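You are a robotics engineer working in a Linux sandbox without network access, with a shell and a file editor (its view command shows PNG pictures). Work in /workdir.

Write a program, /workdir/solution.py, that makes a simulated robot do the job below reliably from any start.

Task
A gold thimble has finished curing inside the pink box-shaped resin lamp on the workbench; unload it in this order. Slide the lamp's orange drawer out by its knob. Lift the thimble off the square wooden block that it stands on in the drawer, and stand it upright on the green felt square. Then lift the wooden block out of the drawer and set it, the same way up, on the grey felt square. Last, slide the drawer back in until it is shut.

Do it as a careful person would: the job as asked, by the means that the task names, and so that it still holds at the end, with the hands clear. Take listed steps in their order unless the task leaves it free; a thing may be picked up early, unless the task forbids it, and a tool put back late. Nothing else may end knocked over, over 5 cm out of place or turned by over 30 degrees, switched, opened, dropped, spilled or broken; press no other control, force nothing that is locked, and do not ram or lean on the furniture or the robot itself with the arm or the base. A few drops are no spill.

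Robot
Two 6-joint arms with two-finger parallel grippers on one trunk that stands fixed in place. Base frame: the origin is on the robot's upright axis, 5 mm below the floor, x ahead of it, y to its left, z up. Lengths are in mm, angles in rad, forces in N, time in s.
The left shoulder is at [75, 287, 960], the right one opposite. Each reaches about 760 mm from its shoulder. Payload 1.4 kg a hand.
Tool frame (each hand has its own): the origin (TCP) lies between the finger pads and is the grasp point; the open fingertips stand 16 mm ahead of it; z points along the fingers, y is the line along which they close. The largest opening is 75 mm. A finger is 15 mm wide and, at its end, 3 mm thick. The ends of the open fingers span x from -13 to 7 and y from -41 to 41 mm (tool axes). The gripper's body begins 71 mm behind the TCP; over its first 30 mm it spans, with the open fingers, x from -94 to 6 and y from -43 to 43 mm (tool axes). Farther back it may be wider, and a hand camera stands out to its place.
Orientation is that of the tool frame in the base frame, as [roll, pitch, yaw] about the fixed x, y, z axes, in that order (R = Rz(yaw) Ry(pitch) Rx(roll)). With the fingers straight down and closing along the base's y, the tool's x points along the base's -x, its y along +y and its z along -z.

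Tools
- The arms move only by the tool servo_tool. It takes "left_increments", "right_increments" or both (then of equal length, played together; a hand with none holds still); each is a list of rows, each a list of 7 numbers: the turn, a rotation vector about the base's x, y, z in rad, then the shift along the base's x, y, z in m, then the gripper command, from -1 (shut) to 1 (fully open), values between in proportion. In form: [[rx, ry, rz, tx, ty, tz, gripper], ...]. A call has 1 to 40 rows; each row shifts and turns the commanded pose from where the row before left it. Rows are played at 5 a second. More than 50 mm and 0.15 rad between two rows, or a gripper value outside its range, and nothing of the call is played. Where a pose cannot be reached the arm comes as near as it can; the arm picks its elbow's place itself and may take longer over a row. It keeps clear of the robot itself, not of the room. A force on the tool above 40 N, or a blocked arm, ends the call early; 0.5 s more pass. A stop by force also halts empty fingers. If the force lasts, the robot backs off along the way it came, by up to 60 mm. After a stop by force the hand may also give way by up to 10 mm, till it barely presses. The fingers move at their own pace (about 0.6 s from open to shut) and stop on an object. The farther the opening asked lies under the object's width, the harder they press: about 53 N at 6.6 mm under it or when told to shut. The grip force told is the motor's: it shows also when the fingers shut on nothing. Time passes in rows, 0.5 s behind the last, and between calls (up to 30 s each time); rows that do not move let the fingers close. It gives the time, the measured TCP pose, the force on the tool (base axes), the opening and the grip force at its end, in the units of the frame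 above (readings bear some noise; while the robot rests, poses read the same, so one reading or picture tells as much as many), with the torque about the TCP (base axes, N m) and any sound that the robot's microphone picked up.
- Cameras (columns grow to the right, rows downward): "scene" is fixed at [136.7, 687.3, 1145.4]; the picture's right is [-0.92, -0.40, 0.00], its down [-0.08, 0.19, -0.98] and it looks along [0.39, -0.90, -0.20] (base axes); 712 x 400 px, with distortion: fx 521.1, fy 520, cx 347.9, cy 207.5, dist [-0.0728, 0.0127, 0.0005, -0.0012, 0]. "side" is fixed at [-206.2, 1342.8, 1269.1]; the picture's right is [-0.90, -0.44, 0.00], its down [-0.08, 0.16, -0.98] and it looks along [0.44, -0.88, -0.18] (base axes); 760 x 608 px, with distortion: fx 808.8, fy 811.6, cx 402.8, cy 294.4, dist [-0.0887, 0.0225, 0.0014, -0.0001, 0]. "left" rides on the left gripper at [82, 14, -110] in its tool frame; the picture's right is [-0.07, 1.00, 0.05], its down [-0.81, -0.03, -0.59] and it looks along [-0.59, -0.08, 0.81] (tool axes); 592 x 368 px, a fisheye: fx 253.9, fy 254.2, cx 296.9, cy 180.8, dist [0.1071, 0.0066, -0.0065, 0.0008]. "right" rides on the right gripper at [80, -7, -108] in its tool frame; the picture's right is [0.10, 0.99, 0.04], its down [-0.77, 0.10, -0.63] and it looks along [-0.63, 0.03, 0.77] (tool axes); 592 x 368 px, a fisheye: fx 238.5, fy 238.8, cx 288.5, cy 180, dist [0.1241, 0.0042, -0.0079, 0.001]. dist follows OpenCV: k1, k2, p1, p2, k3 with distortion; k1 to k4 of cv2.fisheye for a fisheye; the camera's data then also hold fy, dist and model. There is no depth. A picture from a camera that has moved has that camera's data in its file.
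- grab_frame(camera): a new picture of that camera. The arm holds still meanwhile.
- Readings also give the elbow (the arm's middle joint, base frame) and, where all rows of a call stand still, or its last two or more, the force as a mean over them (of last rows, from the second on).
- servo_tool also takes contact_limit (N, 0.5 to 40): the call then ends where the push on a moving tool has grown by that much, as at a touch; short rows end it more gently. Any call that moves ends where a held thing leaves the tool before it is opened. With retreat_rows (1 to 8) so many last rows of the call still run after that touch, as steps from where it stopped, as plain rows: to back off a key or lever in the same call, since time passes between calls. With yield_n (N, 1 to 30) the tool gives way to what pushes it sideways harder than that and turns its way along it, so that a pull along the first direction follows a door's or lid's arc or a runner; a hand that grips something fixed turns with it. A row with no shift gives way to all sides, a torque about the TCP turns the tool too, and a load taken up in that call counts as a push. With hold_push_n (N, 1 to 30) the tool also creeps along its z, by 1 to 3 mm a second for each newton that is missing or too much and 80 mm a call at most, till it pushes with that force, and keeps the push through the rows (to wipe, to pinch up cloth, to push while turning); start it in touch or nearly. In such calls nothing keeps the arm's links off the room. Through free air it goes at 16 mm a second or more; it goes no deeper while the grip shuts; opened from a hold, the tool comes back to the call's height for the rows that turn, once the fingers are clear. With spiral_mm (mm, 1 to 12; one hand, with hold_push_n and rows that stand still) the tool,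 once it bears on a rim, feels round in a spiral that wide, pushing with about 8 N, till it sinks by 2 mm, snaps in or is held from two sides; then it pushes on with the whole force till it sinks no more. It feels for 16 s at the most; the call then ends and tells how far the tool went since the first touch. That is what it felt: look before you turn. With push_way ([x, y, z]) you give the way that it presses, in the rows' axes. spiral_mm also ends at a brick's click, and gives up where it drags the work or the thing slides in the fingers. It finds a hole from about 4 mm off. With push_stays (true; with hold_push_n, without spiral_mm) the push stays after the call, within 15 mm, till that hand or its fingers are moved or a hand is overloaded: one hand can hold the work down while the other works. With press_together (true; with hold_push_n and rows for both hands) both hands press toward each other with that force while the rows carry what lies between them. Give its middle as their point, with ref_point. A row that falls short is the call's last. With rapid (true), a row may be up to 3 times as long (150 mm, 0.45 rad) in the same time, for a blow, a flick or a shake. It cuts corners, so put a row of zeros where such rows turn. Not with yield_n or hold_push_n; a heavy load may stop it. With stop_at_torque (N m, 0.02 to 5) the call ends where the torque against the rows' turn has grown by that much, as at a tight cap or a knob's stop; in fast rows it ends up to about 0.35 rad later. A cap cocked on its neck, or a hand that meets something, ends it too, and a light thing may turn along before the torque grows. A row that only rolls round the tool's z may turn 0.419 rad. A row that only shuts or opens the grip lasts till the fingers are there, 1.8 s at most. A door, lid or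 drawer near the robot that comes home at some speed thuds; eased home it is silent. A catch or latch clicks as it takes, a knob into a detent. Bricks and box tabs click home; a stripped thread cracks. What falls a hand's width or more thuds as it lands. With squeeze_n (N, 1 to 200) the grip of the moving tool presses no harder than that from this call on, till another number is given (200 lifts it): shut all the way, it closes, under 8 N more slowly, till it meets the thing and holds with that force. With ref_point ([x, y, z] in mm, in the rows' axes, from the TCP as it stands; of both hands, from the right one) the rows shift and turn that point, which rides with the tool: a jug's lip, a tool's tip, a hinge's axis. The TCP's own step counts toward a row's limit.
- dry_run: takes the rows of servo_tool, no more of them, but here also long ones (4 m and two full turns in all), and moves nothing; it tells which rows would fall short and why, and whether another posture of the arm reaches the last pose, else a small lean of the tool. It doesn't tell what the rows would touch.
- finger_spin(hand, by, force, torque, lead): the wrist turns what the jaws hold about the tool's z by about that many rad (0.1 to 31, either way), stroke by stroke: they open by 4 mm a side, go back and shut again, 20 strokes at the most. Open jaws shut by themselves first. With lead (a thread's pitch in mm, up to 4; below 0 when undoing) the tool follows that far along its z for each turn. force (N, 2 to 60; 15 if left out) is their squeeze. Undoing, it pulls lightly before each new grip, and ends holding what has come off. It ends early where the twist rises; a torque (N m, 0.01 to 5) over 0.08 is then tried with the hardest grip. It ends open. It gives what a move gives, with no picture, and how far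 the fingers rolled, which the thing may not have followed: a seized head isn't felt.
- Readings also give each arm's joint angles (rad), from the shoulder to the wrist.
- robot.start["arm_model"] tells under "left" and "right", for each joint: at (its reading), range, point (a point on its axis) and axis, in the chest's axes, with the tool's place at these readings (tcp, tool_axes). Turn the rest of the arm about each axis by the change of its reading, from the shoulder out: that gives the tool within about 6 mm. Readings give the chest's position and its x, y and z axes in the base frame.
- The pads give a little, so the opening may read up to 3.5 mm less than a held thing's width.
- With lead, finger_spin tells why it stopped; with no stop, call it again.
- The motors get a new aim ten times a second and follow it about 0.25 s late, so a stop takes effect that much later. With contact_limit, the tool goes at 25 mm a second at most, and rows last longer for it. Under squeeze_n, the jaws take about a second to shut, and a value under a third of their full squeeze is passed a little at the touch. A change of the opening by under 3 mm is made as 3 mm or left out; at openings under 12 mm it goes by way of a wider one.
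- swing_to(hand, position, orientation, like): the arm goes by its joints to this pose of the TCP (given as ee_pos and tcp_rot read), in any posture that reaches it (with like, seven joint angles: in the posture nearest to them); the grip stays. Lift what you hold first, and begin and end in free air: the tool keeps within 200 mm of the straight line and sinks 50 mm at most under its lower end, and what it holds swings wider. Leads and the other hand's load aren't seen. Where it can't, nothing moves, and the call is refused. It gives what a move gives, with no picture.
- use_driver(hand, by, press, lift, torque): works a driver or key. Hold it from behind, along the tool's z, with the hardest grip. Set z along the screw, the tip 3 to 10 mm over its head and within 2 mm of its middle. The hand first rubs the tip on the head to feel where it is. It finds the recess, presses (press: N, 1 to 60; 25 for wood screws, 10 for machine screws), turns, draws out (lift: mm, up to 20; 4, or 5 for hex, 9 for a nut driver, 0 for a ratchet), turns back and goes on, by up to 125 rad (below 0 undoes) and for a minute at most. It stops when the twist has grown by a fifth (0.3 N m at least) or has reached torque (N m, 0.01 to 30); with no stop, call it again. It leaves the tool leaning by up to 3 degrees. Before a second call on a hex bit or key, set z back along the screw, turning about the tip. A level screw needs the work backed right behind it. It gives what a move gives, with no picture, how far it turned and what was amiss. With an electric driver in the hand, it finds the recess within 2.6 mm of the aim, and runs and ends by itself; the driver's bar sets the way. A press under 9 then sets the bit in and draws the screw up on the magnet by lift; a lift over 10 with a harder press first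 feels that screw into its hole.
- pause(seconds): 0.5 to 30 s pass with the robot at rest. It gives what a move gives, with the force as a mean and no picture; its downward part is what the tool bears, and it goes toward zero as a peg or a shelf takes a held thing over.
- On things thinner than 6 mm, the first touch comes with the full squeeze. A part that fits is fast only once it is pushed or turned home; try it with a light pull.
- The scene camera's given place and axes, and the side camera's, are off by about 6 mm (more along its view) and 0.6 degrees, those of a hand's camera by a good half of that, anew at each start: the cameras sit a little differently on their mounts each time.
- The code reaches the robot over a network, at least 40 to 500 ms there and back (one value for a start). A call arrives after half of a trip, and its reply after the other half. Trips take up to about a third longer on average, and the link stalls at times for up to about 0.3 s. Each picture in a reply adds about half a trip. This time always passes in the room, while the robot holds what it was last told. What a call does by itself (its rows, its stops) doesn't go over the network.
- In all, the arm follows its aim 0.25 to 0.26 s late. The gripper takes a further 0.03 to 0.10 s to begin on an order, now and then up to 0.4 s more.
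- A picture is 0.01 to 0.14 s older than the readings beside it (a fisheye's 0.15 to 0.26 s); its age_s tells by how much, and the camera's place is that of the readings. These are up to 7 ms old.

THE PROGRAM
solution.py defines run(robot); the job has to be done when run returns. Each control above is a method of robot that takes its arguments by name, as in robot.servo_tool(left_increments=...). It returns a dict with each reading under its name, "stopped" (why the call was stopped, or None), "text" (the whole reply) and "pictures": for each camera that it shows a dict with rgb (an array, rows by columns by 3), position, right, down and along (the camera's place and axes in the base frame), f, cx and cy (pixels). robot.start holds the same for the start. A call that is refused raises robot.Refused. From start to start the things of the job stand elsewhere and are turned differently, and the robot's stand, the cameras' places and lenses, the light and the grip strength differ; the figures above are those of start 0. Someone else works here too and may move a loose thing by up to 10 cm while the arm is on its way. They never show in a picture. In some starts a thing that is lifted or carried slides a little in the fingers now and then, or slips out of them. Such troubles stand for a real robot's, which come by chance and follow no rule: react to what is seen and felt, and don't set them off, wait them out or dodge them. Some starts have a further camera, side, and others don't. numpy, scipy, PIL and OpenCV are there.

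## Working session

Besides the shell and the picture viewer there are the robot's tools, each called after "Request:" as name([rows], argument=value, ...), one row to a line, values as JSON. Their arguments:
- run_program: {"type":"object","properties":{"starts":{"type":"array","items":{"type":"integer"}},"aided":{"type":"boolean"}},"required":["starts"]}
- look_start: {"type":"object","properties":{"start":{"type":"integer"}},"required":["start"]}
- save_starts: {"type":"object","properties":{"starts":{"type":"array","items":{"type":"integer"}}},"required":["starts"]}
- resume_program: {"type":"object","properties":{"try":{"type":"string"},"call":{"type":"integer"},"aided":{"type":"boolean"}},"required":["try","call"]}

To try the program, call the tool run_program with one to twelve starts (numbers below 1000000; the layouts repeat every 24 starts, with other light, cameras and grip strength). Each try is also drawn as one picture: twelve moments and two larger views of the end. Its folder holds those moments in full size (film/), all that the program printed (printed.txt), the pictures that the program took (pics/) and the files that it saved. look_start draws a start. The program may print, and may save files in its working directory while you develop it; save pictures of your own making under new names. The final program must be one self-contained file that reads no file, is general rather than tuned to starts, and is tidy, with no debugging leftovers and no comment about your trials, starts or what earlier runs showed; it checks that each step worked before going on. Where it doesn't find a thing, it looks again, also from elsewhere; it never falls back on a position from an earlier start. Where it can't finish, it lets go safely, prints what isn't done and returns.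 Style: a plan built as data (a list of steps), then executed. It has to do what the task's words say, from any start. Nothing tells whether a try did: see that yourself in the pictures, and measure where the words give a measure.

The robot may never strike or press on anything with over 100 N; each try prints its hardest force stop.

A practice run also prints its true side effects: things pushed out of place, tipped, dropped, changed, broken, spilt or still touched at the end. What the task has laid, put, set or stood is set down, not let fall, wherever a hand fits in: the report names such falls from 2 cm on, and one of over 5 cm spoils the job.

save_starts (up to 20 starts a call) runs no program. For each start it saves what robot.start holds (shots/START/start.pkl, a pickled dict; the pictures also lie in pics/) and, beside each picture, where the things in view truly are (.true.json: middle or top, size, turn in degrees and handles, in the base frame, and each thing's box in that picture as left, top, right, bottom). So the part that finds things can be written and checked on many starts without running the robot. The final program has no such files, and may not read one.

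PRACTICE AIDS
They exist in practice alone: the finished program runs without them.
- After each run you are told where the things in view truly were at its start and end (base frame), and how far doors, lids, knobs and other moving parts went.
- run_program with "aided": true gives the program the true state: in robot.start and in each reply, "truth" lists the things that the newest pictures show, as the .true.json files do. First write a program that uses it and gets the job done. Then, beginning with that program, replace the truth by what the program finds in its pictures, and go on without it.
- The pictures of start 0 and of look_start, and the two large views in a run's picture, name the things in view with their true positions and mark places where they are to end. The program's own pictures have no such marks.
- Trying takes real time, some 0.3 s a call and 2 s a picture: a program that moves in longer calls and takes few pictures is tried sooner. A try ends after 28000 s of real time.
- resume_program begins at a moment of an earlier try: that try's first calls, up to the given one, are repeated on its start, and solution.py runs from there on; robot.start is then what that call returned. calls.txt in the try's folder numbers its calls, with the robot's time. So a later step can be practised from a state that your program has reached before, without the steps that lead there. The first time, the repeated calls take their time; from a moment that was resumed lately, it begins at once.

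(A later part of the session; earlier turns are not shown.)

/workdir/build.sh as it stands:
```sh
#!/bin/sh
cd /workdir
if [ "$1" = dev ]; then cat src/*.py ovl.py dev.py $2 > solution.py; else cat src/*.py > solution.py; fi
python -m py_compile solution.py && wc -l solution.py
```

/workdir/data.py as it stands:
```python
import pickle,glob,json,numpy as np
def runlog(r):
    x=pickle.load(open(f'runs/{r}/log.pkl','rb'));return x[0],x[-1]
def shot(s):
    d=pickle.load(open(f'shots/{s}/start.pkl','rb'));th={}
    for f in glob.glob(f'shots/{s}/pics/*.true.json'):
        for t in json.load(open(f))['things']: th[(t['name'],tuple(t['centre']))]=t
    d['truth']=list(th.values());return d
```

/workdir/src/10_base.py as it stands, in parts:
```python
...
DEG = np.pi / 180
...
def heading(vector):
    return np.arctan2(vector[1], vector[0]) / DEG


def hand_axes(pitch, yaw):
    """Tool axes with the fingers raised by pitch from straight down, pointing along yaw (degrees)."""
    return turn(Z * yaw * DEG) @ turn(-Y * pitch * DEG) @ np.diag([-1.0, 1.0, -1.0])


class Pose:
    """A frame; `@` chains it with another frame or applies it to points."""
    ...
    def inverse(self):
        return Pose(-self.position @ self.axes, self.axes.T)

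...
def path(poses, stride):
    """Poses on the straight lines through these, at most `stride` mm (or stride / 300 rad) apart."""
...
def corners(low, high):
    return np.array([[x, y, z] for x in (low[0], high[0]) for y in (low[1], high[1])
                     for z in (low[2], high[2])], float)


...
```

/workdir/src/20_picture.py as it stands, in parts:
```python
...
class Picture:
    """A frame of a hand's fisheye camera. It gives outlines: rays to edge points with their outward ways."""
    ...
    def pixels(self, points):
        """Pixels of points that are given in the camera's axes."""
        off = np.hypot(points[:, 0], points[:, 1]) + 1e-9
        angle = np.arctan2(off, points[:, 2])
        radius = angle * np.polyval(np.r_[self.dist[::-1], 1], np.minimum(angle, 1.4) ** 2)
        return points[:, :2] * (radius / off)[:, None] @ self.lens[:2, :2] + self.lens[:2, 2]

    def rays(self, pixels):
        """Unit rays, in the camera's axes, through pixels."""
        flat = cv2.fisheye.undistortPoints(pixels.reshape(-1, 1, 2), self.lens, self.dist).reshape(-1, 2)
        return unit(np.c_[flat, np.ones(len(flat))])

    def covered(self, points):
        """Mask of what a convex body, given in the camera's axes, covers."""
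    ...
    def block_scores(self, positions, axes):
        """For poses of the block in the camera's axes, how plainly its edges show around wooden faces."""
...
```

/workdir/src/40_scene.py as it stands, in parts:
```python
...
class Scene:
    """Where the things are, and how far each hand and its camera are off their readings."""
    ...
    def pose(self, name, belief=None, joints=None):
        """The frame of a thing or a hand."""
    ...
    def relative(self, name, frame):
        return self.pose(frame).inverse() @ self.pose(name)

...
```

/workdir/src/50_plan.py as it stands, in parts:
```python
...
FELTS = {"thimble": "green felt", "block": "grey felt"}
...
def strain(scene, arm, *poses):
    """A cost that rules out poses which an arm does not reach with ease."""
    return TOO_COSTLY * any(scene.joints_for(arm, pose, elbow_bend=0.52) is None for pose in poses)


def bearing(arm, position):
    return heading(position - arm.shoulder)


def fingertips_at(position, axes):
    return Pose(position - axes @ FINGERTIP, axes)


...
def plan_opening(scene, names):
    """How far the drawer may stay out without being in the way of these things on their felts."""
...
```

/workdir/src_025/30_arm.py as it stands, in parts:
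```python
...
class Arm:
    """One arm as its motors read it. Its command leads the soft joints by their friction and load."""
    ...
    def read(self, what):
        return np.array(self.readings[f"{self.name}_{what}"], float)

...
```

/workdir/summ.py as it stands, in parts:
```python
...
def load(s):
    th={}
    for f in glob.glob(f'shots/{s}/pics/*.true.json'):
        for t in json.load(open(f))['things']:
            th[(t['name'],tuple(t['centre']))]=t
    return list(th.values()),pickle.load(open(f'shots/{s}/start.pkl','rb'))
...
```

```bash
cd /workdir && cat > pale.py <<'E'
import glob,pickle,sys
for f in sorted(glob.glob('src/[1-5]*.py')):exec(compile(open(f).read(),f,'exec'))
from multiprocessing import Pool
def one(f):
    try:C,L,st=pickle.load(open(f,'rb'))
    except Exception:return []
    if 'cams' not in st:return []
    G=[c for c in C if c[0]=='grab'];out=[]
    for i,((nm,pic,fits),cam) in enumerate(zip(L,st['cams'])):
        if len(cam)<4:return []
        P=Pose(cam[0],cam[1]);B=Pose(*cam[2]['block'])
        if cam[3]['block'] not in('bench','drawer') or cam[3]['thimble']=='drawer':continue
        e=B.inverse()@P.position-Z*24;d=np.linalg.norm(e);el=np.arcsin(e[2]/d)/DEG
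        if el<45 or d>260 or 'block' not in [x[0] for x in fits]:continue
        p=Picture(pic,Pose());g=np.mgrid[-16:17:2,-16:17:2,24:25].reshape(3,-1).T
        px=p.pixels(P.inverse()@B@g).round().astype(int)
        if px.min()<0 or px[:,0].max()>591 or px[:,1].max()>367:continue
        ix=px[:,1],px[:,0]
        near=p.covered(P.inverse()@B@corners([-90,-90,0],[90,90,1]))&~p.covered(P.inverse()@B@corners([-40,-40,0],[40,40,30]))&p.wood
        T={t['name']:t for t in G[i][2].get('truth',[])}.get('printing block',{}).get('tilt')
        out.append((f.split('/')[1],i,nm[0],cam[3]['block'],round(el),T,np.median(p.light[ix])/p.bright,np.median(p.light[ix])/np.median(p.light[near]),np.median(p.yellow[ix])-np.median(p.yellow[p.wood]),np.median(p.rgb[ix][:,2])/np.median(p.rgb[p.wood][:,2]),np.median(p.rgb[ix][:,2])/np.median(p.rgb[near][:,2])))
    return out
with Pool(2) as P:A=sum(P.map(one,sorted(glob.glob('runs/0[12]*/log.pkl'))[20:]),[])
for a in A:print(*a[:6],*['%.2f'%v for v in a[6:]])
E
time python pale.py > /tmp/pale.txt; wc -l /tmp/pale.txt; sort -k11 -n /tmp/pale.txt | head -30; sort -k11 -n /tmp/pale.txt | tail -4
```

```text
0 /tmp/pale.txt
real	0m4.326s
user	0m1.164s
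sys	0m1.902s
```

```bash
cd /workdir && cat > fr.py <<'E'
import sys,time
from data import *
for f in sorted(glob.glob('src/[1-5]*.py')):exec(compile(open(f).read(),f,'exec'))
np.set_printoptions(linewidth=220,suppress=True,precision=0)
class R:pass
from multiprocessing import Pool
def scene(s):
    st=shot(s);r=R();r.start=st;T=st['truth']
    arms={n:Arm(r,n,dict(st)) for n in('left','right')};S=Scene(r,arms)
    tr=[t for t in T if t['name']=='resin lamp tray'][0];k=tr['handles'][0];B=S.belief
    B.mean[B.slots['lamp']]=k[0],k[1],heading(-np.array(tr['axis']));B.mean[B.slots['bench']]=k[2]-35
    for n,f in zip(('green felt','grey felt'),sorted([t for t in T if t['name']=='felt patch'],key=lambda t:t['centre'][1])):B.mean[B.slots[n]]=*f['centre'][:2],f['yaw']
    B.mean[B.slots['slide']]=plan_opening(S,FELTS)
    return S
def one(s):
    S=scene(s);f=S.pose('grey felt').position;o=[]
    for a in S.arms.values():
        for sw in(-135,-105,-60,0,60,105,135):
            ok=[p for p in range(-44,72,4) if not strain(S,a,fingertips_at(f+Z*25,hand_axes(p,bearing(a,f)+sw)),fingertips_at(f+Z*55,hand_axes(p,bearing(a,f)+sw)))]
            o.append('%d:%d'%(min(ok),max(ok)) if ok else '-')
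        o.append('|')
    return s,f[:2],S.relative('grey felt','lamp').position[:2],S.relative('green felt','lamp').position[:2],*o
if __name__=='__main__':
  print(scene(0).arms['left'].chain.limits/DEG)
  with Pool(2) as P:
    for r in P.map(one,range(24)):print(*r)
E
time python fr.py
```

```text
[[-148.  -88.    2.  -88.    2. -118.]
 [ 173.  118.  175.   88.  178.  118.]]
0 [552. 174.] [-112.  152.] [-184. -173.] - -44:-36 28:68 20:68 28:68 -36:-36 - | - - - 56:68 - - - |
1 [424. 137.] [-161.  142.] [-163. -225.] - -44:16 -4:68 0:68 -4:68 -44:16 - | - - 52:68 32:68 52:68 - - |
2 [520.   7.] [-89. 103.] [-201. -172.] - - 40:68 24:68 40:68 - - | - - 44:68 28:68 44:68 - - |
3 [502.  70.] [-127.  111.] [-222. -131.] - -44:-24 24:68 16:68 24:68 -44:-24 - | - - 56:68 32:68 56:68 - - |
4 [536.   5.] [-99. 100.] [-156. -199.] - - 48:68 28:68 48:68 - - | - - 48:68 28:68 48:68 - - |
5 [466. 180.] [-180.  117.] [-201. -241.] - -44:12 0:68 4:68 0:68 -44:12 - | - - - 44:68 - - - |
6 [522. 219.] [-104.  195.] [-218. -247.] - -44:0 12:68 12:68 12:68 -44:0 - | - - - 56:68 - - - |
7 [508. 184.] [-145.  141.] [-205. -204.] - -44:0 12:68 8:68 12:68 -44:0 - | - - - 48:68 - - - |
8 [510. 247.] [-108.  247.] [-190. -143.] - -44:0 12:68 8:68 12:68 -44:0 - | - - - 60:68 - - - |
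9 [438.  94.] [-210.  134.] [-106.  -44.] - -44:4 4:68 8:68 4:68 -44:4 - | - - 44:68 28:68 44:68 - - |
10 [526. 288.] [-113.  220.] [-181. -156.] - -44:-4 12:68 12:68 12:68 -44:-4 - | - - - - - - - |
11 [534. 200.] [-129.  178.] [-128. -226.] - -44:-20 20:68 16:68 20:68 -32:-20 - | - - - 56:68 - - - |
12 [589.  60.] [-90. 101.] [-129. -202.] - - 56:68 32:68 56:68 - - | - - - 44:68 - - - |
13 [486. 258.] [-109.  206.] [-201. -246.] - -44:12 0:68 4:68 0:68 -44:12 - | - - - 60:68 - - - |
14 [540. 220.] [-122.  234.] [-202. -140.] - -44:-20 20:68 16:68 20:68 -28:-20 - | - - - 60:68 - - - |
15 [463.  72.] [-200.  121.] [-192. -144.] - -44:-4 12:68 12:68 12:68 -44:-4 - | - - 44:68 28:68 44:68 - - |
16 [497. 235.] [-122.  244.] [-93. -35.] - -44:4 8:68 8:68 8:68 -44:4 - | - - - 56:68 - - - |
17 [483.  98.] [-138.  131.] [-117.  -21.] - -44:-4 12:68 12:68 12:68 -44:-4 - | - - 56:68 32:68 56:68 - - |
18 [524. 218.] [-118.  201.] [-150. -137.] - -44:-8 16:68 12:68 16:68 -44:-8 - | - - - 56:68 - - - |
19 [521. 218.] [-117.  207.] [-90.  -8.] - -44:-8 16:68 12:68 16:68 -44:-8 - | - - - 56:68 - - - |
20 [407.  85.] [-192.  126.] [-206. -183.] - -44:16 0:68 4:68 0:68 -44:16 - | - - 28:68 20:68 28:68 -44:-44 - |
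21 [549.   0.] [-105.   29.] [-216. -148.] - - 56:68 32:68 56:68 - - | - - 56:68 32:68 56:68 - - |
22 [487. 158.] [-163.  115.] [-129. -198.] - -44:4 8:68 8:68 8:68 -44:4 - | - - - 44:68 - - - |
23 [485. 131.] [-144.  110.] [-158. -230.] - -44:-4 12:68 12:68 12:68 -44:-4 - | - - 68:68 40:68 68:68 - - |
real	0m24.965s
user	0m47.932s
sys	0m0.140s
```

```bash
cd /workdir && cat ovl.py | head -30; python - <<'E'
import pickle,glob
for f in sorted(glob.glob('runs/0[12]*/log.pkl'))[20::6]:
    try:
        C,L,st=pickle.load(open(f,'rb'));print(f,'cams' in st and len(st['cams'][0]),set(x[0] for l in L for x in l[2]).__len__(),[x[0] for x in L[-1][2]])
    except Exception as e:print(f,e)
E
```

```text
# dev: overlay of fits; exec after the sources
_fit=fit;FITS=[]
def fit(prior,groups,shape,seen,outline):
    r=_fit(prior,groups,shape,seen,outline);n=[k for k in SHAPES if SHAPES[k] is shape];n=list(groups)[-1] if shape is FELT else (n or ['fing'])[0]
    pts=seen(r[0]);FITS.append((f"{n[:5]} {r[1]}/{len(outline)} s{r[2]:.0f}",shape,pts,outline));return r
def overlay(data,text=''):
    P=Picture(data,Pose());k=2;im=cv2.resize(data['rgb'],None,fx=k,fy=k,interpolation=cv2.INTER_CUBIC);px=lambda p:((P.pixels(p)+.5)*k*16-8).clip(-1e5,1e5).astype(np.int32)
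    for _,shape,pts,o in FITS:
        for a,b in zip(*shape.edges(pts)):cv2.polylines(im,[px(np.linspace(pts[a],pts[b],8))],False,(255,255,255),1,cv2.LINE_AA,4)
        g=edge_misses(shape,pts,pts[None],o)[1]
        for p,e in zip(px(o[:,0]),g):cv2.circle(im,tuple(p.tolist()),20,(0,0,255) if e<1.3 else (255,0,255),-1,cv2.LINE_AA,4)
    im=im[::-1,::-1].copy();cv2.putText(im,text,(8,24),0,0.8,(0,255,255),2);return im
runs/014_start17/log.pkl False 66 ['fing 139/220 s1', 'drawe 52/62 s5', 'green 42/45 s1', 'grey  81/81 s3', 'lamp 7/14 s0', 'block 6/18 s1']
runs/015_start100/log.pkl False 181 ['fing 41/197 s0', 'drawe 8/211 s3']
runs/015_start22/log.pkl False 165 ['fing 157/205 s0', 'drawe 74/75 s1', 'green 27/27 s0', 'lamp 7/14 s0', 'block 24/32 s0']
runs/017_start1/log.pkl 5 140 ['fing 143/221 s1', 'drawe 56/62 s0', 'green 36/41 s0', 'grey  91/91 s0', 'lamp 8/14 s0', 'block 27/30 s0']
runs/019_start200/log.pkl 5 178 ['fing 143/200 s0', 'drawe 51/55 s2', 'green 44/46 s0', 'lamp 4/12 s0', 'thimb 9/13 s0', 'block 61/63 s4']
runs/019_start206/log.pkl 5 184 ['fing 143/234 s0', 'drawe 53/59 s4', 'green 40/42 s0', 'lamp 10/15 s0', 'block 57/63 s2']
runs/020_start13/log.pkl 5 233 ['fing 159/200 s0', 'drawe 87/97 s1', 'green 46/47 s0', 'grey  94/94 s2', 'lamp 9/13 s0', 'block 17/19 s0']
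runs/021_start209/log.pkl 5 313 ['fing 141/231 s0', 'drawe 47/54 s0', 'green 38/42 s1', 'grey  80/80 s0', 'lamp 6/13 s0', 'block 22/23 s0']
runs/023_start240/log.pkl 5 187 ['fing 104/231 s0', 'drawe 49/49 s1', 'green 65/70 s1', 'lamp 17/20 s0', 'thimb 14/19 s1', 'block 97/129 s8']
runs/023_start261/log.pkl 5 242 ['fing 152/192 s1', 'drawe 121/122 s3', 'green 92/94 s1', 'thimb 18/25 s1', 'block 86/97 s4']
runs/024_start3/log.pkl 5 145 ['fing 144/203 s0', 'drawe 52/55 s0', 'green 48/49 s0', 'grey  75/75 s0', 'lamp 7/12 s0', 'block 26/26 s0']
```

```bash
cd /workdir && sed -i "s/not in \[x\[0\] for x in fits\]/not in [x[0][:5] for x in fits]/" pale.py && time python pale.py > /tmp/pale.txt; wc -l /tmp/pale.txt; sort -k11 -n /tmp/pale.txt | head -24; sort -k11 -n /tmp/pale.txt | tail -3; ./build.sh dev
```

```text
28 /tmp/pale.txt
022_start5 72 l bench 50 0 1.03 1.01 0.03 1.04 1.02
024_start1 79 l bench 51 0 1.10 1.08 0.04 1.07 1.07
023_start244 64 r bench 46 None 1.08 1.12 -0.01 1.10 1.14
022_start20 67 l bench 46 0 1.11 1.09 -0.06 1.17 1.15
022_start7 73 l bench 50 0 1.05 1.07 -0.08 1.13 1.15
023_start240 61 l bench 53 None 1.12 1.13 0.01 1.13 1.15
023_start263 61 l bench 50 None 1.12 1.13 0.01 1.13 1.15
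023_start242 72 l bench 51 None 1.07 1.08 -0.07 1.14 1.16
023_start262 59 l bench 50 None 1.13 1.11 -0.00 1.16 1.16
023_start246 61 l bench 50 None 1.12 1.14 -0.02 1.16 1.18
022_start209 97 l bench 49 0 1.09 1.08 -0.07 1.20 1.19
023_start241 59 l bench 52 None 1.09 1.07 -0.10 1.21 1.19
018_start17 32 r drawer 66 0 0.98 1.12 -0.03 1.02 1.20
021_start13 75 l bench 51 0 1.12 1.14 -0.04 1.17 1.21
018_start17 44 r drawer 69 0 0.98 1.14 -0.04 1.04 1.22
023_start261 76 l bench 48 None 1.17 1.17 -0.03 1.22 1.22
018_start17 52 r drawer 69 0 0.99 1.15 -0.04 1.05 1.23
018_start17 34 r drawer 60 0 1.01 1.15 -0.03 1.06 1.25
018_start17 28 r drawer 60 0 1.04 1.16 -0.02 1.10 1.26
023_start243 72 l bench 49 None 1.18 1.16 -0.04 1.26 1.26
018_start17 37 r drawer 59 0 1.01 1.17 -0.03 1.07 1.27
018_start17 46 r drawer 54 0 1.05 1.21 -0.04 1.12 1.31
018_start17 54 r drawer 54 0 1.05 1.20 -0.04 1.13 1.31
018_start17 45 r drawer 61 0 1.03 1.20 -0.04 1.09 1.32
018_start17 31 r drawer 59 0 1.05 1.23 -0.02 1.11 1.33
018_start17 29 r drawer 55 0 1.04 1.30 -0.02 1.09 1.41
018_start17 30 r drawer 49 0 1.04 1.49 -0.02 1.10 1.65
1414 solution.py
real	0m1.993s
user	0m2.014s
sys	0m0.919s
```

Request:
run_program(starts=[1022,1034], aided=true)

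```text
start 1022: the program ran to its end; ended at 192 s after 144 calls; force stops 0; side effects: none; picture: runs/027_start1022/film.png
truly, at the start (base frame, mm): resin lamp tray middle [739.0, -8.0, 889.0], slid to 0.0 (shut 0.0, open 105.0); felt patch middle [471.0, -156.0, 873.0], turned -6.0 degrees; felt patch middle [540.0, 220.0, 873.0], turned -69.0 degrees; felt flower middle [460.0, 197.0, 872.0], turned -86.0 degrees; resin pendant middle [466.0, -63.0, 873.0], turned -120.0 degrees; resin pendant middle [456.0, 0.0, 873.0], turned -147.0 degrees; wooden tag middle [476.0, 323.0, 872.0], turned -42.0 degrees; glue gun dock power switch middle [668.0, 180.0, 894.0], turned to -10.0 degrees (shut -10.0, open 10.0); tape cassette middle [550.0, -316.0, 878.0], turned -87.0 degrees; glue gun trigger middle [718.0, 212.0, 969.0], slid to -0.0 (shut 0.0, open 9.0); chipboard tag middle [477.0, -440.0, 871.0], turned -94.0 degrees; glue gun dock middle [713.0, 211.0, 890.0], turned -88.0 degrees
truly, at the end (base frame, mm): resin lamp tray middle [737.0, -9.0, 889.0], slid to 0.0 (shut 0.0, open 105.0); thimble middle [472.0, -159.0, 887.0], turned -90.0 degrees; felt patch middle [471.0, -156.0, 873.0], turned -6.0 degrees; printing block middle [542.0, 221.0, 887.0], turned -100.0 degrees; felt patch middle [540.0, 220.0, 873.0], turned -69.0 degrees; felt flower middle [460.0, 197.0, 872.0], turned -86.0 degrees; wooden tag middle [476.0, 323.0, 872.0], turned -42.0 degrees; tape cassette middle [550.0, -316.0, 878.0], turned -87.0 degrees; resin pendant middle [466.0, -63.0, 873.0], turned -120.0 degrees; chipboard tag middle [477.0, -440.0, 871.0], turned -94.0 degrees; resin pendant middle [456.0, 0.0, 873.0], turned -147.0 degrees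; rubber stamp middle [571.0, -434.0, 905.0], turned -141.0 degrees; glue gun dock power switch middle [668.0, 180.0, 894.0], turned to -10.0 degrees (shut -10.0, open 10.0); glue gun trigger middle [718.0, 212.0, 969.0], slid to -0.0 (shut 0.0, open 9.0); label printer print key middle [714.0, -264.0, 921.0], slid to -0.0 (shut 0.0, open 3.0); label printer text key middle [711.0, -194.0, 921.0], slid to -0.0 (shut 0.0, open 3.0)
truly, parts that move: resin lamp tray slides from 0 (shut) to 105 (open) mm: 0 at the start, 0 to 105 on the way, 0 at the end; glue gun dock power switch turns from -10 (shut) to 10 (open) degrees: -10 at the start, -10 to -10 on the way, -10 at the end; glue gun trigger slides from 0 (shut) to 9 (open) mm: -0 at the start, -0 to -0 on the way, -0 at the end; embosser crank turns from 0 (shut) to 1080 (open) degrees: 0 at the start, 0 to 0 on the way, 0 at the end; embosser roller turns from 0 (shut) to 360 (open) degrees: 0 at the start, 0 to 0 on the way, 0 at the end; label printer print key slides from 0 (shut) to 3 (open) mm: -0 at the start, -0 to -0 on the way, -0 at the end; label printer text key slides from 0 (shut) to 3 (open) mm: -0 at the start, -0 to -0 on the way, -0 at the end; resin lamp start key slides from 0 (shut) to 3 (open) mm: -0 at the start, -0 to -0 on the way, -0 at the end

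start 1034: the program ran to its end; ended at 225 s after 139 calls; force stops 0; side effects: none; picture: runs/027_start1034/film.png
truly, at the start (base frame, mm): resin lamp tray middle [669.0, -110.0, 876.0], slid to 0.0 (shut 0.0, open 105.0); felt patch middle [383.0, -257.0, 859.0], turned 39.0 degrees; printing block middle [674.0, -111.0, 882.0], turned -95.0 degrees; felt patch middle [520.0, 7.0, 859.0], turned 144.0 degrees; resin pendant middle [395.0, -140.0, 860.0], turned -41.0 degrees; resin pendant middle [392.0, -57.0, 860.0], turned -66.0 degrees; felt flower middle [421.0, 135.0, 859.0], turned -96.0 degrees; wooden tag middle [462.0, 216.0, 859.0], turned -62.0 degrees; tape cassette middle [460.0, -375.0, 865.0], turned -143.0 degrees; chipboard tag middle [353.0, -472.0, 858.0], turned -93.0 degrees; glue gun dock power switch middle [621.0, 85.0, 881.0], turned to -10.0 degrees (shut -10.0, open 10.0); label printer text key middle [619.0, -292.0, 908.0], slid to -0.0 (shut 0.0, open 3.0); resin lamp start key middle [660.0, -160.0, 948.0], slid to -0.0 (shut 0.0, open 3.0); label printer print key middle [613.0, -361.0, 908.0], slid to -0.0 (shut 0.0, open 3.0); glue gun trigger middle [673.0, 110.0, 956.0], slid to -0.0 (shut 0.0, open 9.0); glue gun dock middle [668.0, 111.0, 877.0], turned -95.0 degrees
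truly, at the end (base frame, mm): resin lamp tray middle [669.0, -110.0, 876.0], slid to 0.0 (shut 0.0, open 105.0); thimble middle [384.0, -257.0, 873.0], turned -107.0 degrees; felt patch middle [383.0, -257.0, 859.0], turned 39.0 degrees; printing block middle [522.0, 13.0, 874.0], turned -29.0 degrees; felt patch middle [520.0, 7.0, 859.0], turned 144.0 degrees; wooden tag middle [462.0, 216.0, 859.0], turned -62.0 degrees; felt flower middle [421.0, 135.0, 859.0], turned -96.0 degrees; resin pendant middle [395.0, -140.0, 860.0], turned -41.0 degrees; tape cassette middle [460.0, -375.0, 865.0], turned -143.0 degrees; resin pendant middle [392.0, -57.0, 860.0], turned -66.0 degrees; label printer text key middle [619.0, -292.0, 908.0], slid to -0.0 (shut 0.0, open 3.0); chipboard tag middle [353.0, -472.0, 858.0], turned -93.0 degrees; label printer print key middle [613.0, -361.0, 908.0], slid to -0.0 (shut 0.0, open 3.0); leather patch middle [445.0, 491.0, 859.0], turned -95.0 degrees; glue gun dock power switch middle [621.0, 85.0, 881.0], turned to -10.0 degrees (shut -10.0, open 10.0); glue gun trigger middle [673.0, 110.0, 956.0], slid to -0.0 (shut 0.0, open 9.0)
truly, parts that move: resin lamp tray slides from 0 (shut) to 105 (open) mm: 0 at the start, 0 to 104.2 on the way, 0 at the end; glue gun dock power switch turns from -10 (shut) to 10 (open) degrees: -10 at the start, -10 to -10 on the way, -10 at the end; label printer text key slides from 0 (shut) to 3 (open) mm: -0 at the start, -0 to -0 on the way, -0 at the end; resin lamp start key slides from 0 (shut) to 3 (open) mm: -0 at the start, -0 to -0 on the way, -0 at the end; label printer print key slides from 0 (shut) to 3 (open) mm: -0 at the start, -0 to -0 on the way, -0 at the end; glue gun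 trigger slides from 0 (shut) to 9 (open) mm: -0 at the start, -0 to -0 on the way, -0 at the end; embosser crank turns from 0 (shut) to 1080 (open) degrees: 0 at the start, 0 to 0 on the way, 0 at the end
```

```bash
cd /workdir && cat runs/026_start1022/printed.txt; sed -n 1,50p runs/026_start1022/calls.txt | awk '{printf "%s:%s:%s ",$1,$2,substr($4,1,1)}'; python3 - <<'E'
from PIL import Image, ImageDraw
import glob,os,json
fs=[f for f in sorted(glob.glob('runs/026_start1022/pics/*t.png')) if 6<=int(os.path.basename(f)[:3])<=48]
print()
for f in fs:
    j=json.load(open(f[:-3]+'json'));print(os.path.basename(f),j['position'],j['along'])
W,H=444,276
im=Image.new('RGB',(W*4,H*((len(fs)+3)//4)))
for i,f in enumerate(fs):
    p=Image.open(f).convert('RGB').resize((W,H)); ImageDraw.Draw(p).text((5,5),os.path.basename(f),fill=(255,255,0))
    im.paste(p,((i%4)*W,(i//4)*H))
im.save('/tmp/m1022.png'); print(im.size)
E
grep -E "press|true slide|grip|Done" runs/027_start1022/dev.txt | cut -c1-110 | head -32
```

```text
Done: find the lamp and the felts
Trouble with 'slide the drawer out': the lamp goes along with the drawer
Done: slide the drawer out
Done: stand the thimble on the green felt
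Done: set the block on the grey felt
Done: see that the block does not overhang its felt
Done: slide the drawer shut
Done: see that the thimble still stands on its felt
Done: see that the block is still on its felt
1:2.4:s 2:2.5:g 3:5.1:s 4:5.2:g 5:9.3:s 6:9.4:g 7:11.1:s 8:11.2:g 9:12.5:s 10:12.5:g 11:13.8:s 12:14.9:s 13:17.3:s 14:17.4:g 15:21.4:s 16:21.5:g 17:22.9:s 18:22.9:g 19:24.6:s 20:24.7:g 21:25.8:s 22:28.2:s 23:29.8:s 24:29.8:g 25:30.1:g 26:32.2:s 27:32.2:g 28:32.5:g 29:34.6:s 30:34.7:g 31:35.1:g 32:36.8:s 33:36.8:g 34:37.2:g 35:38.3:s 36:38.3:g 37:38.7:g 38:39.7:s 39:39.8:g 40:40.1:g 41:41.2:s 42:41.3:g 43:41.7:g 44:42.7:s 45:42.8:g 46:43.2:g 47:44.3:s 48:44.4:g 49:44.8:g 50:46.9:s 
007_left.png [523.9, 160.8, 995.5] [0.7759, -0.5441, 0.3193]
010_left.png [584.0, 110.1, 965.2] [0.7728, -0.5381, 0.3365]
012_left.png [590.6, 107.5, 956.6] [0.7729, -0.5382, 0.336]
017_left.png [586.8, 107.4, 939.4] [0.7862, -0.5454, 0.2907]
019_right.png [477.1, -77.3, 959.1] [0.9788, 0.1287, -0.1593]
022_right.png [513.7, -44.3, 932.8] [0.979, 0.1365, -0.1517]
024_right.png [531.0, -34.0, 919.8] [0.9787, 0.138, -0.1524]
029_right.png [522.0, -29.7, 912.3] [0.9847, 0.1289, -0.1175]
030_left.png [586.6, 107.5, 939.4] [0.7863, -0.5455, 0.2902]
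032_right.png [483.5, -31.4, 912.0] [0.9848, 0.1281, -0.1176]
033_left.png [586.6, 107.5, 939.4] [0.7863, -0.5455, 0.2902]
036_right.png [445.0, -32.8, 912.0] [0.9847, 0.1282, -0.1178]
037_left.png [586.6, 107.5, 939.5] [0.7863, -0.5455, 0.2902]
039_right.png [429.3, -33.3, 910.6] [0.9869, 0.1213, -0.1067]
040_left.png [586.5, 107.5, 939.5] [0.7863, -0.5455, 0.2902]
042_right.png [425.6, -33.9, 909.9] [0.9884, 0.1137, -0.1014]
043_left.png [586.5, 107.5, 939.5] [0.7863, -0.5455, 0.2902]
046_right.png [422.1, -34.8, 910.0] [0.9887, 0.1112, -0.1004]
047_left.png [586.5, 107.5, 939.5] [0.7863, -0.5455, 0.2902]
(1776, 1380)
       true slide 0.0 lamp [669. -10. 905.] 1.7
       true slide 0.0 lamp [669. -10. 905.] 1.7
Done: find the lamp and the felts
       true slide 0.0 lamp [669. -10. 905.] 1.7 imble [745.0, -8.0] z37 t0 block [745.0, -8.0] z13 t0
       true slide 0.0 lamp [669. -10. 905.] 1.7 imble [745.0, -8.0] z37 t0
       true slide 0.0 lamp [669. -10. 905.] 1.7 imble [745.0, -8.0] z37 t0
  press l [-0. -0. -2.] moved [ 1.1  1.7 -1.3] [-0.1  0.   0.1] F [-6.1  2.   1.1]
  press l [ -0.  -0. -18.] moved [ -6.7   0.3 -13.9] [ 0.9  2.8 -0.3] F [-4.6  1.9 15.6]
       true slide 0.0 lamp [669. -10. 905.] 1.7 imble [745.0, -8.0] z37 t0
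       true slide 0.0 lamp [669. -10. 905.] 1.7 imble [745.0, -8.0] z37 t0
       true slide 0.0 lamp [669. -10. 905.] 1.7 imble [745.0, -8.0] z37 t0
       true slide 0.0 lamp [669. -10. 905.] 1.7 imble [745.0, -8.0] z37 t0
  grip r (0,) None 31.2 moved [0.4 0.5 0.9]
       true slide 14.2 lamp [669.2 -10.6 905. ] 1.7 imble [731.0, -8.0] z37 t0
       true slide 14.2 lamp [669.2 -10.6 905. ] 1.7 imble [731.0, -8.0] z37 t0
       true slide 53.1 lamp [669.1 -10.4 905. ] 1.7 imble [692.0, -9.0] z37 t0
       true slide 53.1 lamp [669.1 -10.4 905. ] 1.7 imble [692.0, -9.0] z37 t0 block [692.0, -9.0] z13 t0
       true slide 91.9 lamp [669.9 -10.2 905. ] 1.7 imble [653.0, -11.0] z37 t0 block [653.0, -11.0] z13 t0
       true slide 91.9 lamp [669.9 -10.2 905. ] 1.7 imble [653.0, -11.0] z37 t0 block [653.0, -11.0] z13 t0
       true slide 105.0 lamp [669.  -10.9 905. ] 1.7 imble [640.0, -11.0] z37 t0 block [640.0, -11.0] z13 t0
       true slide 105.0 lamp [669.  -10.9 905. ] 1.7 imble [640.0, -11.0] z37 t0 block [640.0, -11.0] z13 t0
       true slide 105.0 lamp [666.9 -10.8 905. ] 2.3 imble [638.0, -12.0] z37 t0 block [638.0, -12.0] z13 t0
       true slide 105.0 lamp [666.9 -10.8 905. ] 2.3 imble [638.0, -12.0] z37 t0 block [638.0, -12.0] z13 t0
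  grip r (np.float64(40.1),) None 0.1 moved [ -9.1  -2.  -10.2]
  press l [0. 0. 0.] moved [ 4.1 -0.3 17.8] [-0.8 -2.8  0.3] F [-15.9   6.6  -3.7]
       true slide 105.0 lamp [666.9 -10.8 905. ] 2.3 imble [638.0, -12.0] z37 t0 block [638.0, -12.0] z13 t0
       true slide 105.0 lamp [666.9 -10.8 905. ] 2.3 imble [638.0, -12.0] z37 t0 block [638.0, -12.0] z13 t0
Done: slide the drawer out
       true slide 105.0 lamp [666.9 -10.8 905. ] 2.3 imble [638.0, -12.0] z37 t0 block [638.0, -12.0] z13 t0
       true slide 105.0 lamp [666.9 -10.8 905. ] 2.3 imble [638.0, -12.0] z37 t0 block [638.0, -12.0] z13 t0
       true slide 105.0 lamp [666.9 -10.8 905. ] 2.3 imble [638.0, -12.0] z37 t0 block [638.0, -12.0] z13 t0
  grip r (0,) None 16.2 moved [1.9 0.  2.7]
```

View /tmp/m1022.png

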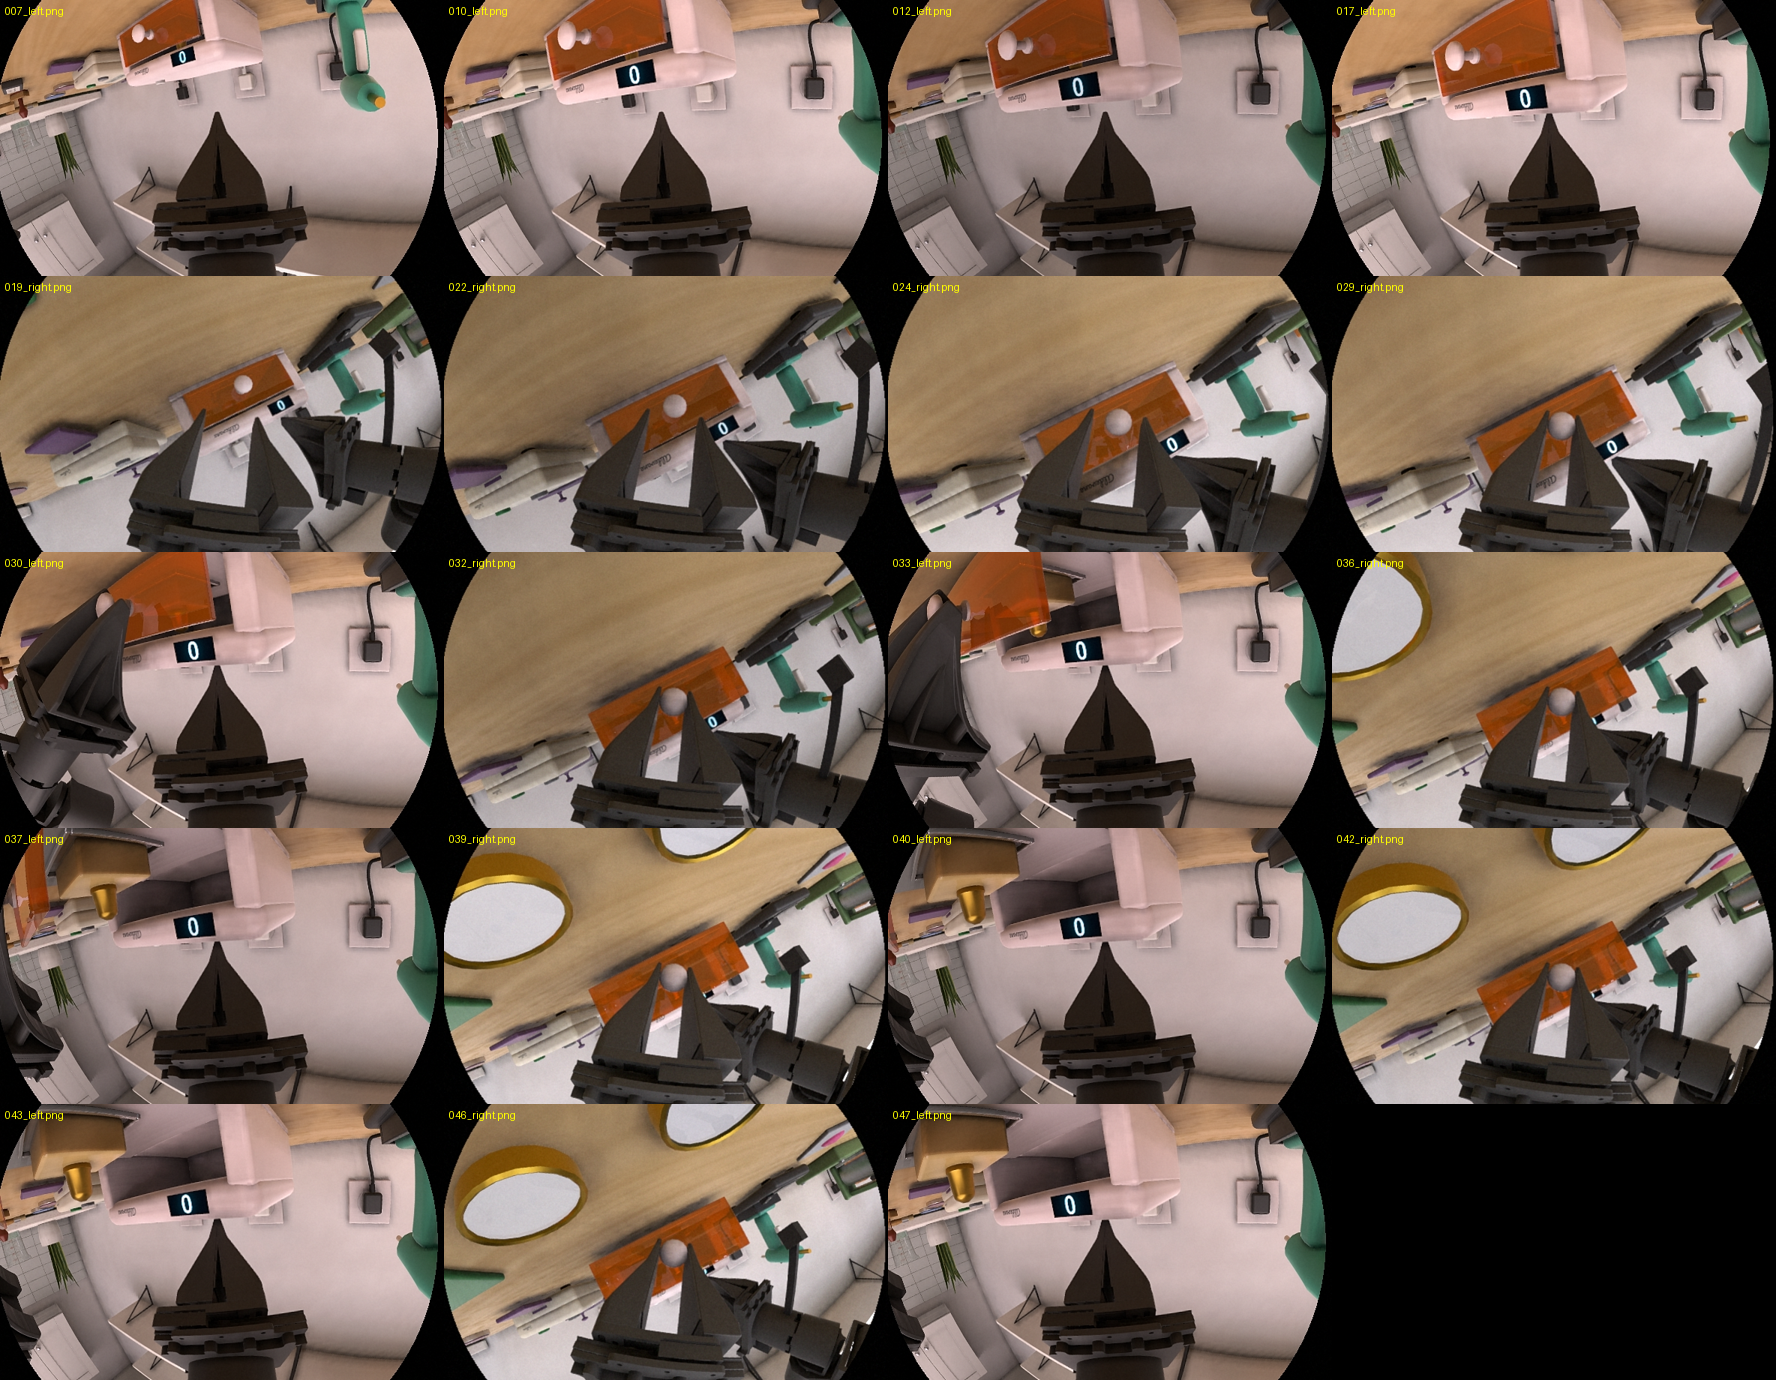

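```bash
cd /workdir && grep -E "^  L|true slide" runs/027_start1022/dev.txt | head -44 | awk '/^  L/{s=$0; sub(/.*\| slide/,"slide",s); printf "%s %s %s  ",$1,$2,s; t=$0; sub(/\| jump.*/,"",t); sub(/.*drawe/,"",t); printf "%s",substr(t,1,60)} /true/{print " TRUE",$3}'; python - <<'E'
import glob,re
o=[]
for f in sorted(glob.glob('runs/0[12]*/dev.txt')):
    if f<'runs/016':continue
    t=open(f).read().split('Done: slide the drawer out')[0].split('press l [0. 0. 0.]')[0]
    e=re.findall(r'\| slide (\S+).*\n\s+true slide (\S+)',t)
    if e:
        m=max(e,key=lambda x:float(x[0]));o.append('%s %s/%s'%(f[5:-8].replace('_start',':'),*m))
print('; '.join(o))
E
```

```text
L0 l slide 0.4 lamp [643.3 -14.2  -0.7]   56/61 s1, green 40/45 s1, grey  77/77 s1, lamp 6/12 s0  TRUE 0.0
L1 r slide 0.4 lamp [665.3  -5.2   2.3]   57/63 s1, green 80/80 s9, grey  39/39 s7  TRUE 0.0
L2 l slide -1.9 lamp [662.8  -8.8   1.9]   126/130 s9, lamp 34/36 s1  TRUE 0.0
L3 l slide -1.6 lamp [663.2  -8.9   1.8]   177/191 s1, lamp 58/64 s1  TRUE 0.0
L4 l slide -1.5 lamp [662.7  -8.8   1.7]   180/199 s0, lamp 56/63 s1  TRUE 0.0
L5 l slide -1.4 lamp [662.7  -8.8   1.7]   181/202 s1, lamp 59/67 s1  TRUE 0.0
L6 r slide -1.4 lamp [664.7  -5.1   2.2]   170/176 s3, lamp 27/31 s0  TRUE 0.0
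L7 r slide -1.3 lamp [666.4  -2.6   2.5]   191/221 s0, lamp 31/39 s1  TRUE 0.0
L8 r slide -1.0 lamp [666.2  -3.1   2.6]   230/276 s0, lamp 30/37 s0  TRUE 0.0
L9 r slide 13.3 lamp [664.9  -3.3   2.9]   142/165 s0, lamp 34/42 s0  TRUE 14.2
L10 l slide 14.2 lamp [666.9  -5.9   2.8]   78/91 s2, lamp 46/68 s3  TRUE 14.2
L11 r slide 53.6 lamp [665.8  -5.3   2.8]   154/177 s0, lamp 19/23 s0  TRUE 53.1
L12 l slide 51.1 lamp [666.7  -4.8   2.1]   110/146 s3, lamp 63/69 s4  TRUE 53.1
L13 r slide 91.2 lamp [667.   -4.6   2.4]   151/173 s0, grey  26/29 s1, lamp 6/13 s0 B0.17  TRUE 91.9
L14 l slide 84.1 lamp [663.1  -3.6   3.5]   80/137 s12, lamp 63/68 s2, thimb 64/64 s3, block 104/121 s4 TRUE 91.9
L15 r slide 98.6 lamp [662.5  -3.5   2.7]   144/165 s0, grey  38/39 s1 B0.14  TRUE 105.0
L16 l slide 97.5 lamp [663.2  -2.6   3.1]    L16 l | lamp 65/71 s1, thimb 70/70 s2, block 112/137 s1 B0 TRUE 105.0
L17 r slide 99.8 lamp [663.   -3.2   3. ]   142/167 s0, grey  35/35 s0 B0.13  TRUE 105.0
L18 l slide 98.3 lamp [662.3  -2.8   3.3]    L18 l | lamp 59/64 s0, thimb 68/70 s2, block 112/120 s0 B0 TRUE 105.0
L19 l slide 98.0 lamp [660.3  -1.9   3.6]    L19 l | lamp 57/62 s2, thimb 58/58 s1 B0.00  TRUE 105.0
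L20 l slide 98.4 lamp [660.5  -1.8   3.7]   49/63 s2, green 39/43 s1, grey  79/79 s1, lamp 7/14 s0 B0.2 TRUE 105.0
L21 r slide 98.4 lamp [661.8  -1.4   3.5]   177/209 s1, grey  74/77 s0, lamp 20/28 s0, thimb 25/28 s2 B TRUE 105.0
017:1 100.0/103.0; 017:17 100.3/102.4; 017:6 99.9/102.4; 018:1 99.2/102.1; 018:17 100.2/102.8; 018:6 100.0/102.6; 020:13 100.0/102.9; 020:20 100.7/105.0; 020:209 99.7/102.1; 020:7 99.3/103.4; 021:13 100.3/103.3; 021:20 101.3/105.0; 021:209 99.8/102.3; 021:7 98.6/103.0; 022:20 101.2/102.6; 022:209 99.3/102.4; 022:5 100.7/99.9; 022:7 100.9/103.8; 024:1 98.6/101.3; 024:18 100.4/101.4; 024:261 100.9/104.2; 024:3 100.7/103.7; 027:1022 99.8/105.0; 027:1034 101.2/104.1
```

```bash
cd /workdir && sed -i 's/if el<45/if el<38/' pale.py && python pale.py | grep bench | sort -k7 -n | awk '{printf "%s %s%s el%s t%s: %s %s %s %s; ",$1,$2,$3,$5,$6,$7,$8,$10,$11}'; echo; cat > /tmp/p2.py <<'E'
import glob,json
for f in sorted(glob.glob('src/[1-5]*.py')):exec(compile(open(f).read(),f,'exec'))
from PIL import Image
for f,(x,y) in [('026_start1034/pics/227_left',(342,128)),('026_start1034/pics/139_left',(347,115)),('026_start1034/pics/141_left',(303,58)),('026_start1034/pics/144_left',(333,78))]:
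    d=json.load(open('runs/'+f+'.json'));d['rgb']=np.array(Image.open('runs/'+f+'.png').convert('RGB'));p=Picture(d,Pose())
    s=np.s_[y-12:y+12,x-12:x+12];print(f,np.median(p.light[s])/p.bright,np.median(p.rgb[s][...,2])/np.median(p.rgb[p.wood][:,2]),np.median(p.yellow[s])-np.median(p.yellow[p.wood]))
E
python /tmp/p2.py; grep -l "block.* t180" runs/*/dev.txt
```

```text
022_start5 72l el50 t0: 1.03 1.01 1.04 1.02; 022_start7 73l el50 t0: 1.05 1.07 1.13 1.15; 023_start242 72l el51 tNone: 1.07 1.08 1.14 1.16; 023_start244 64r el46 tNone: 1.08 1.12 1.10 1.14; 022_start209 97l el49 t0: 1.09 1.08 1.20 1.19; 023_start241 59l el52 tNone: 1.09 1.07 1.21 1.19; 024_start1 79l el51 t0: 1.10 1.08 1.07 1.07; 022_start20 67l el46 t0: 1.11 1.09 1.17 1.15; 027_start1034 59l el48 t0: 1.11 1.12 1.20 1.21; 021_start13 75l el51 t0: 1.12 1.14 1.17 1.21; 023_start240 61l el53 tNone: 1.12 1.13 1.13 1.15; 023_start246 61l el50 tNone: 1.12 1.14 1.16 1.18; 023_start263 61l el50 tNone: 1.12 1.13 1.13 1.15; 023_start262 59l el50 tNone: 1.13 1.11 1.16 1.16; 027_start1022 61l el46 t0: 1.13 1.13 1.15 1.17; 024_start261 93l el45 t0: 1.15 1.14 1.20 1.19; 023_start261 76l el48 tNone: 1.17 1.17 1.22 1.22; 023_start243 72l el49 tNone: 1.18 1.16 1.26 1.26; 
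026_start1034/pics/227_left 0.99514157 0.97770655 0.021482706
026_start1034/pics/139_left 1.009017 0.9844287 0.02271986
026_start1034/pics/141_left 1.0010341 0.97459346 0.03129077
026_start1034/pics/144_left 1.0520123 1.033747 0.021631002
runs/018_start6/dev.txt
```

```bash
cd /workdir && cat > marks.py <<'E'
import glob,pickle,sys,json
from PIL import Image
for f in sorted(glob.glob('src/[1-5]*.py')):exec(compile(open(f).read(),f,'exec'))
from multiprocessing import Pool
def one(f):
    C,L,st=pickle.load(open(f,'rb'))
    if 'cams' not in st:return []
    G=[c for c in C if c[0]=='grab'];out=[]
    for i,((nm,pic,fits),cam) in enumerate(zip(L,st['cams'])):
        P=Pose(cam[0],cam[1]);B=Pose(*cam[2]['block'])
        if cam[3]['block']!='bench' or cam[3]['thimble']=='drawer':continue
        e=B.inverse()@P.position-Z*24;d=np.linalg.norm(e);el=np.arcsin(e[2]/d)/DEG
        T={t['name']:t for t in G[i][2].get('truth',[])}.get('printing block',{}).get('tilt')
        if el<(25 if T else 38) or d>260 or 'block' not in [x[0][:5] for x in fits]:continue
        M=P.inverse()@B;out.append((f.split('/')[1].replace('_start',':')+' %d t%s'%(el,T),pic,M.position,M.axes))
    return out
with Pool(2) as P:A=sum(P.map(one,[f for f in sorted(glob.glob('runs/0[123]*/log.pkl')) if f>'runs/017']),[])
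def find(pic):
    p=Picture(pic,Pose());cam=p.mount;rng=np.random.default_rng(0);N=60000
    px=rng.uniform((200,30),(400,170),(N,2));pos=cam@(p.rays(px)*rng.uniform(150,260,(N,1)));ch=np.c_[pos,rng.normal(size=(N,2))*3,rng.uniform(0,90,N)];ti=cam.inverse()
    for step in(6,5,4,3,2.5,2,1.5,1,.8,.4,0):
        ax=Rotation.from_rotvec(ch[:,3:]*DEG).as_matrix();sc=p.block_scores(ti@ch[:,:3],ti.axes@ax);b=np.argsort(-sc)[:100];g=ti@Pose(ch[b[0],:3],ax[b[0]]);ch=ch[b].repeat(30,0)+rng.normal(size=(3000,6))*step*(1,1,1,.3,.3,1)
    return g.position,g.axes
def two(f):
    d=json.load(open(f[:-3]+'json'));d['rgb']=np.array(Image.open(f).convert('RGB'));return (f[5:].replace('_start',':').replace('/pics/',' ')[:12],d,*find(d))
F=[sorted(glob.glob(r+'/pics/*t.png'))[-1] for r in sorted(glob.glob('runs/02[56]_*'))]+['runs/026_start1034/pics/%d_left.png'%i for i in(139,141,144)]
with Pool(2) as P:A+=P.map(two,F)
pickle.dump(A,open('/tmp/marks.pkl','wb'))
im=np.zeros((-(-len(A)//9)*180,9*180,3),np.uint8)
for i,(n,pic,a,b) in enumerate(A):
    p=Picture(pic,Pose());px=p.pixels(Pose(a,b)@np.mgrid[-30:30:180j,-30:30:180j,24:25].reshape(3,-1).T).reshape(180,180,2).astype(np.float32)
    r=cv2.remap(p.rgb,px,None,1);r=((r/np.median(r[50:130,50:130],(0,1))-1)*600+128).clip(0,255).astype(np.uint8);cv2.putText(r,n,(2,12),0,.45,(255,0,0),1)
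    im[i//9*180:i//9*180+180,i%9*180:i%9*180+180]=r
Image.fromarray(im).save('/tmp/marks.png')
E
time python marks.py
```

```text
real	0m11.923s
user	0m17.796s
sys	0m3.047s
```

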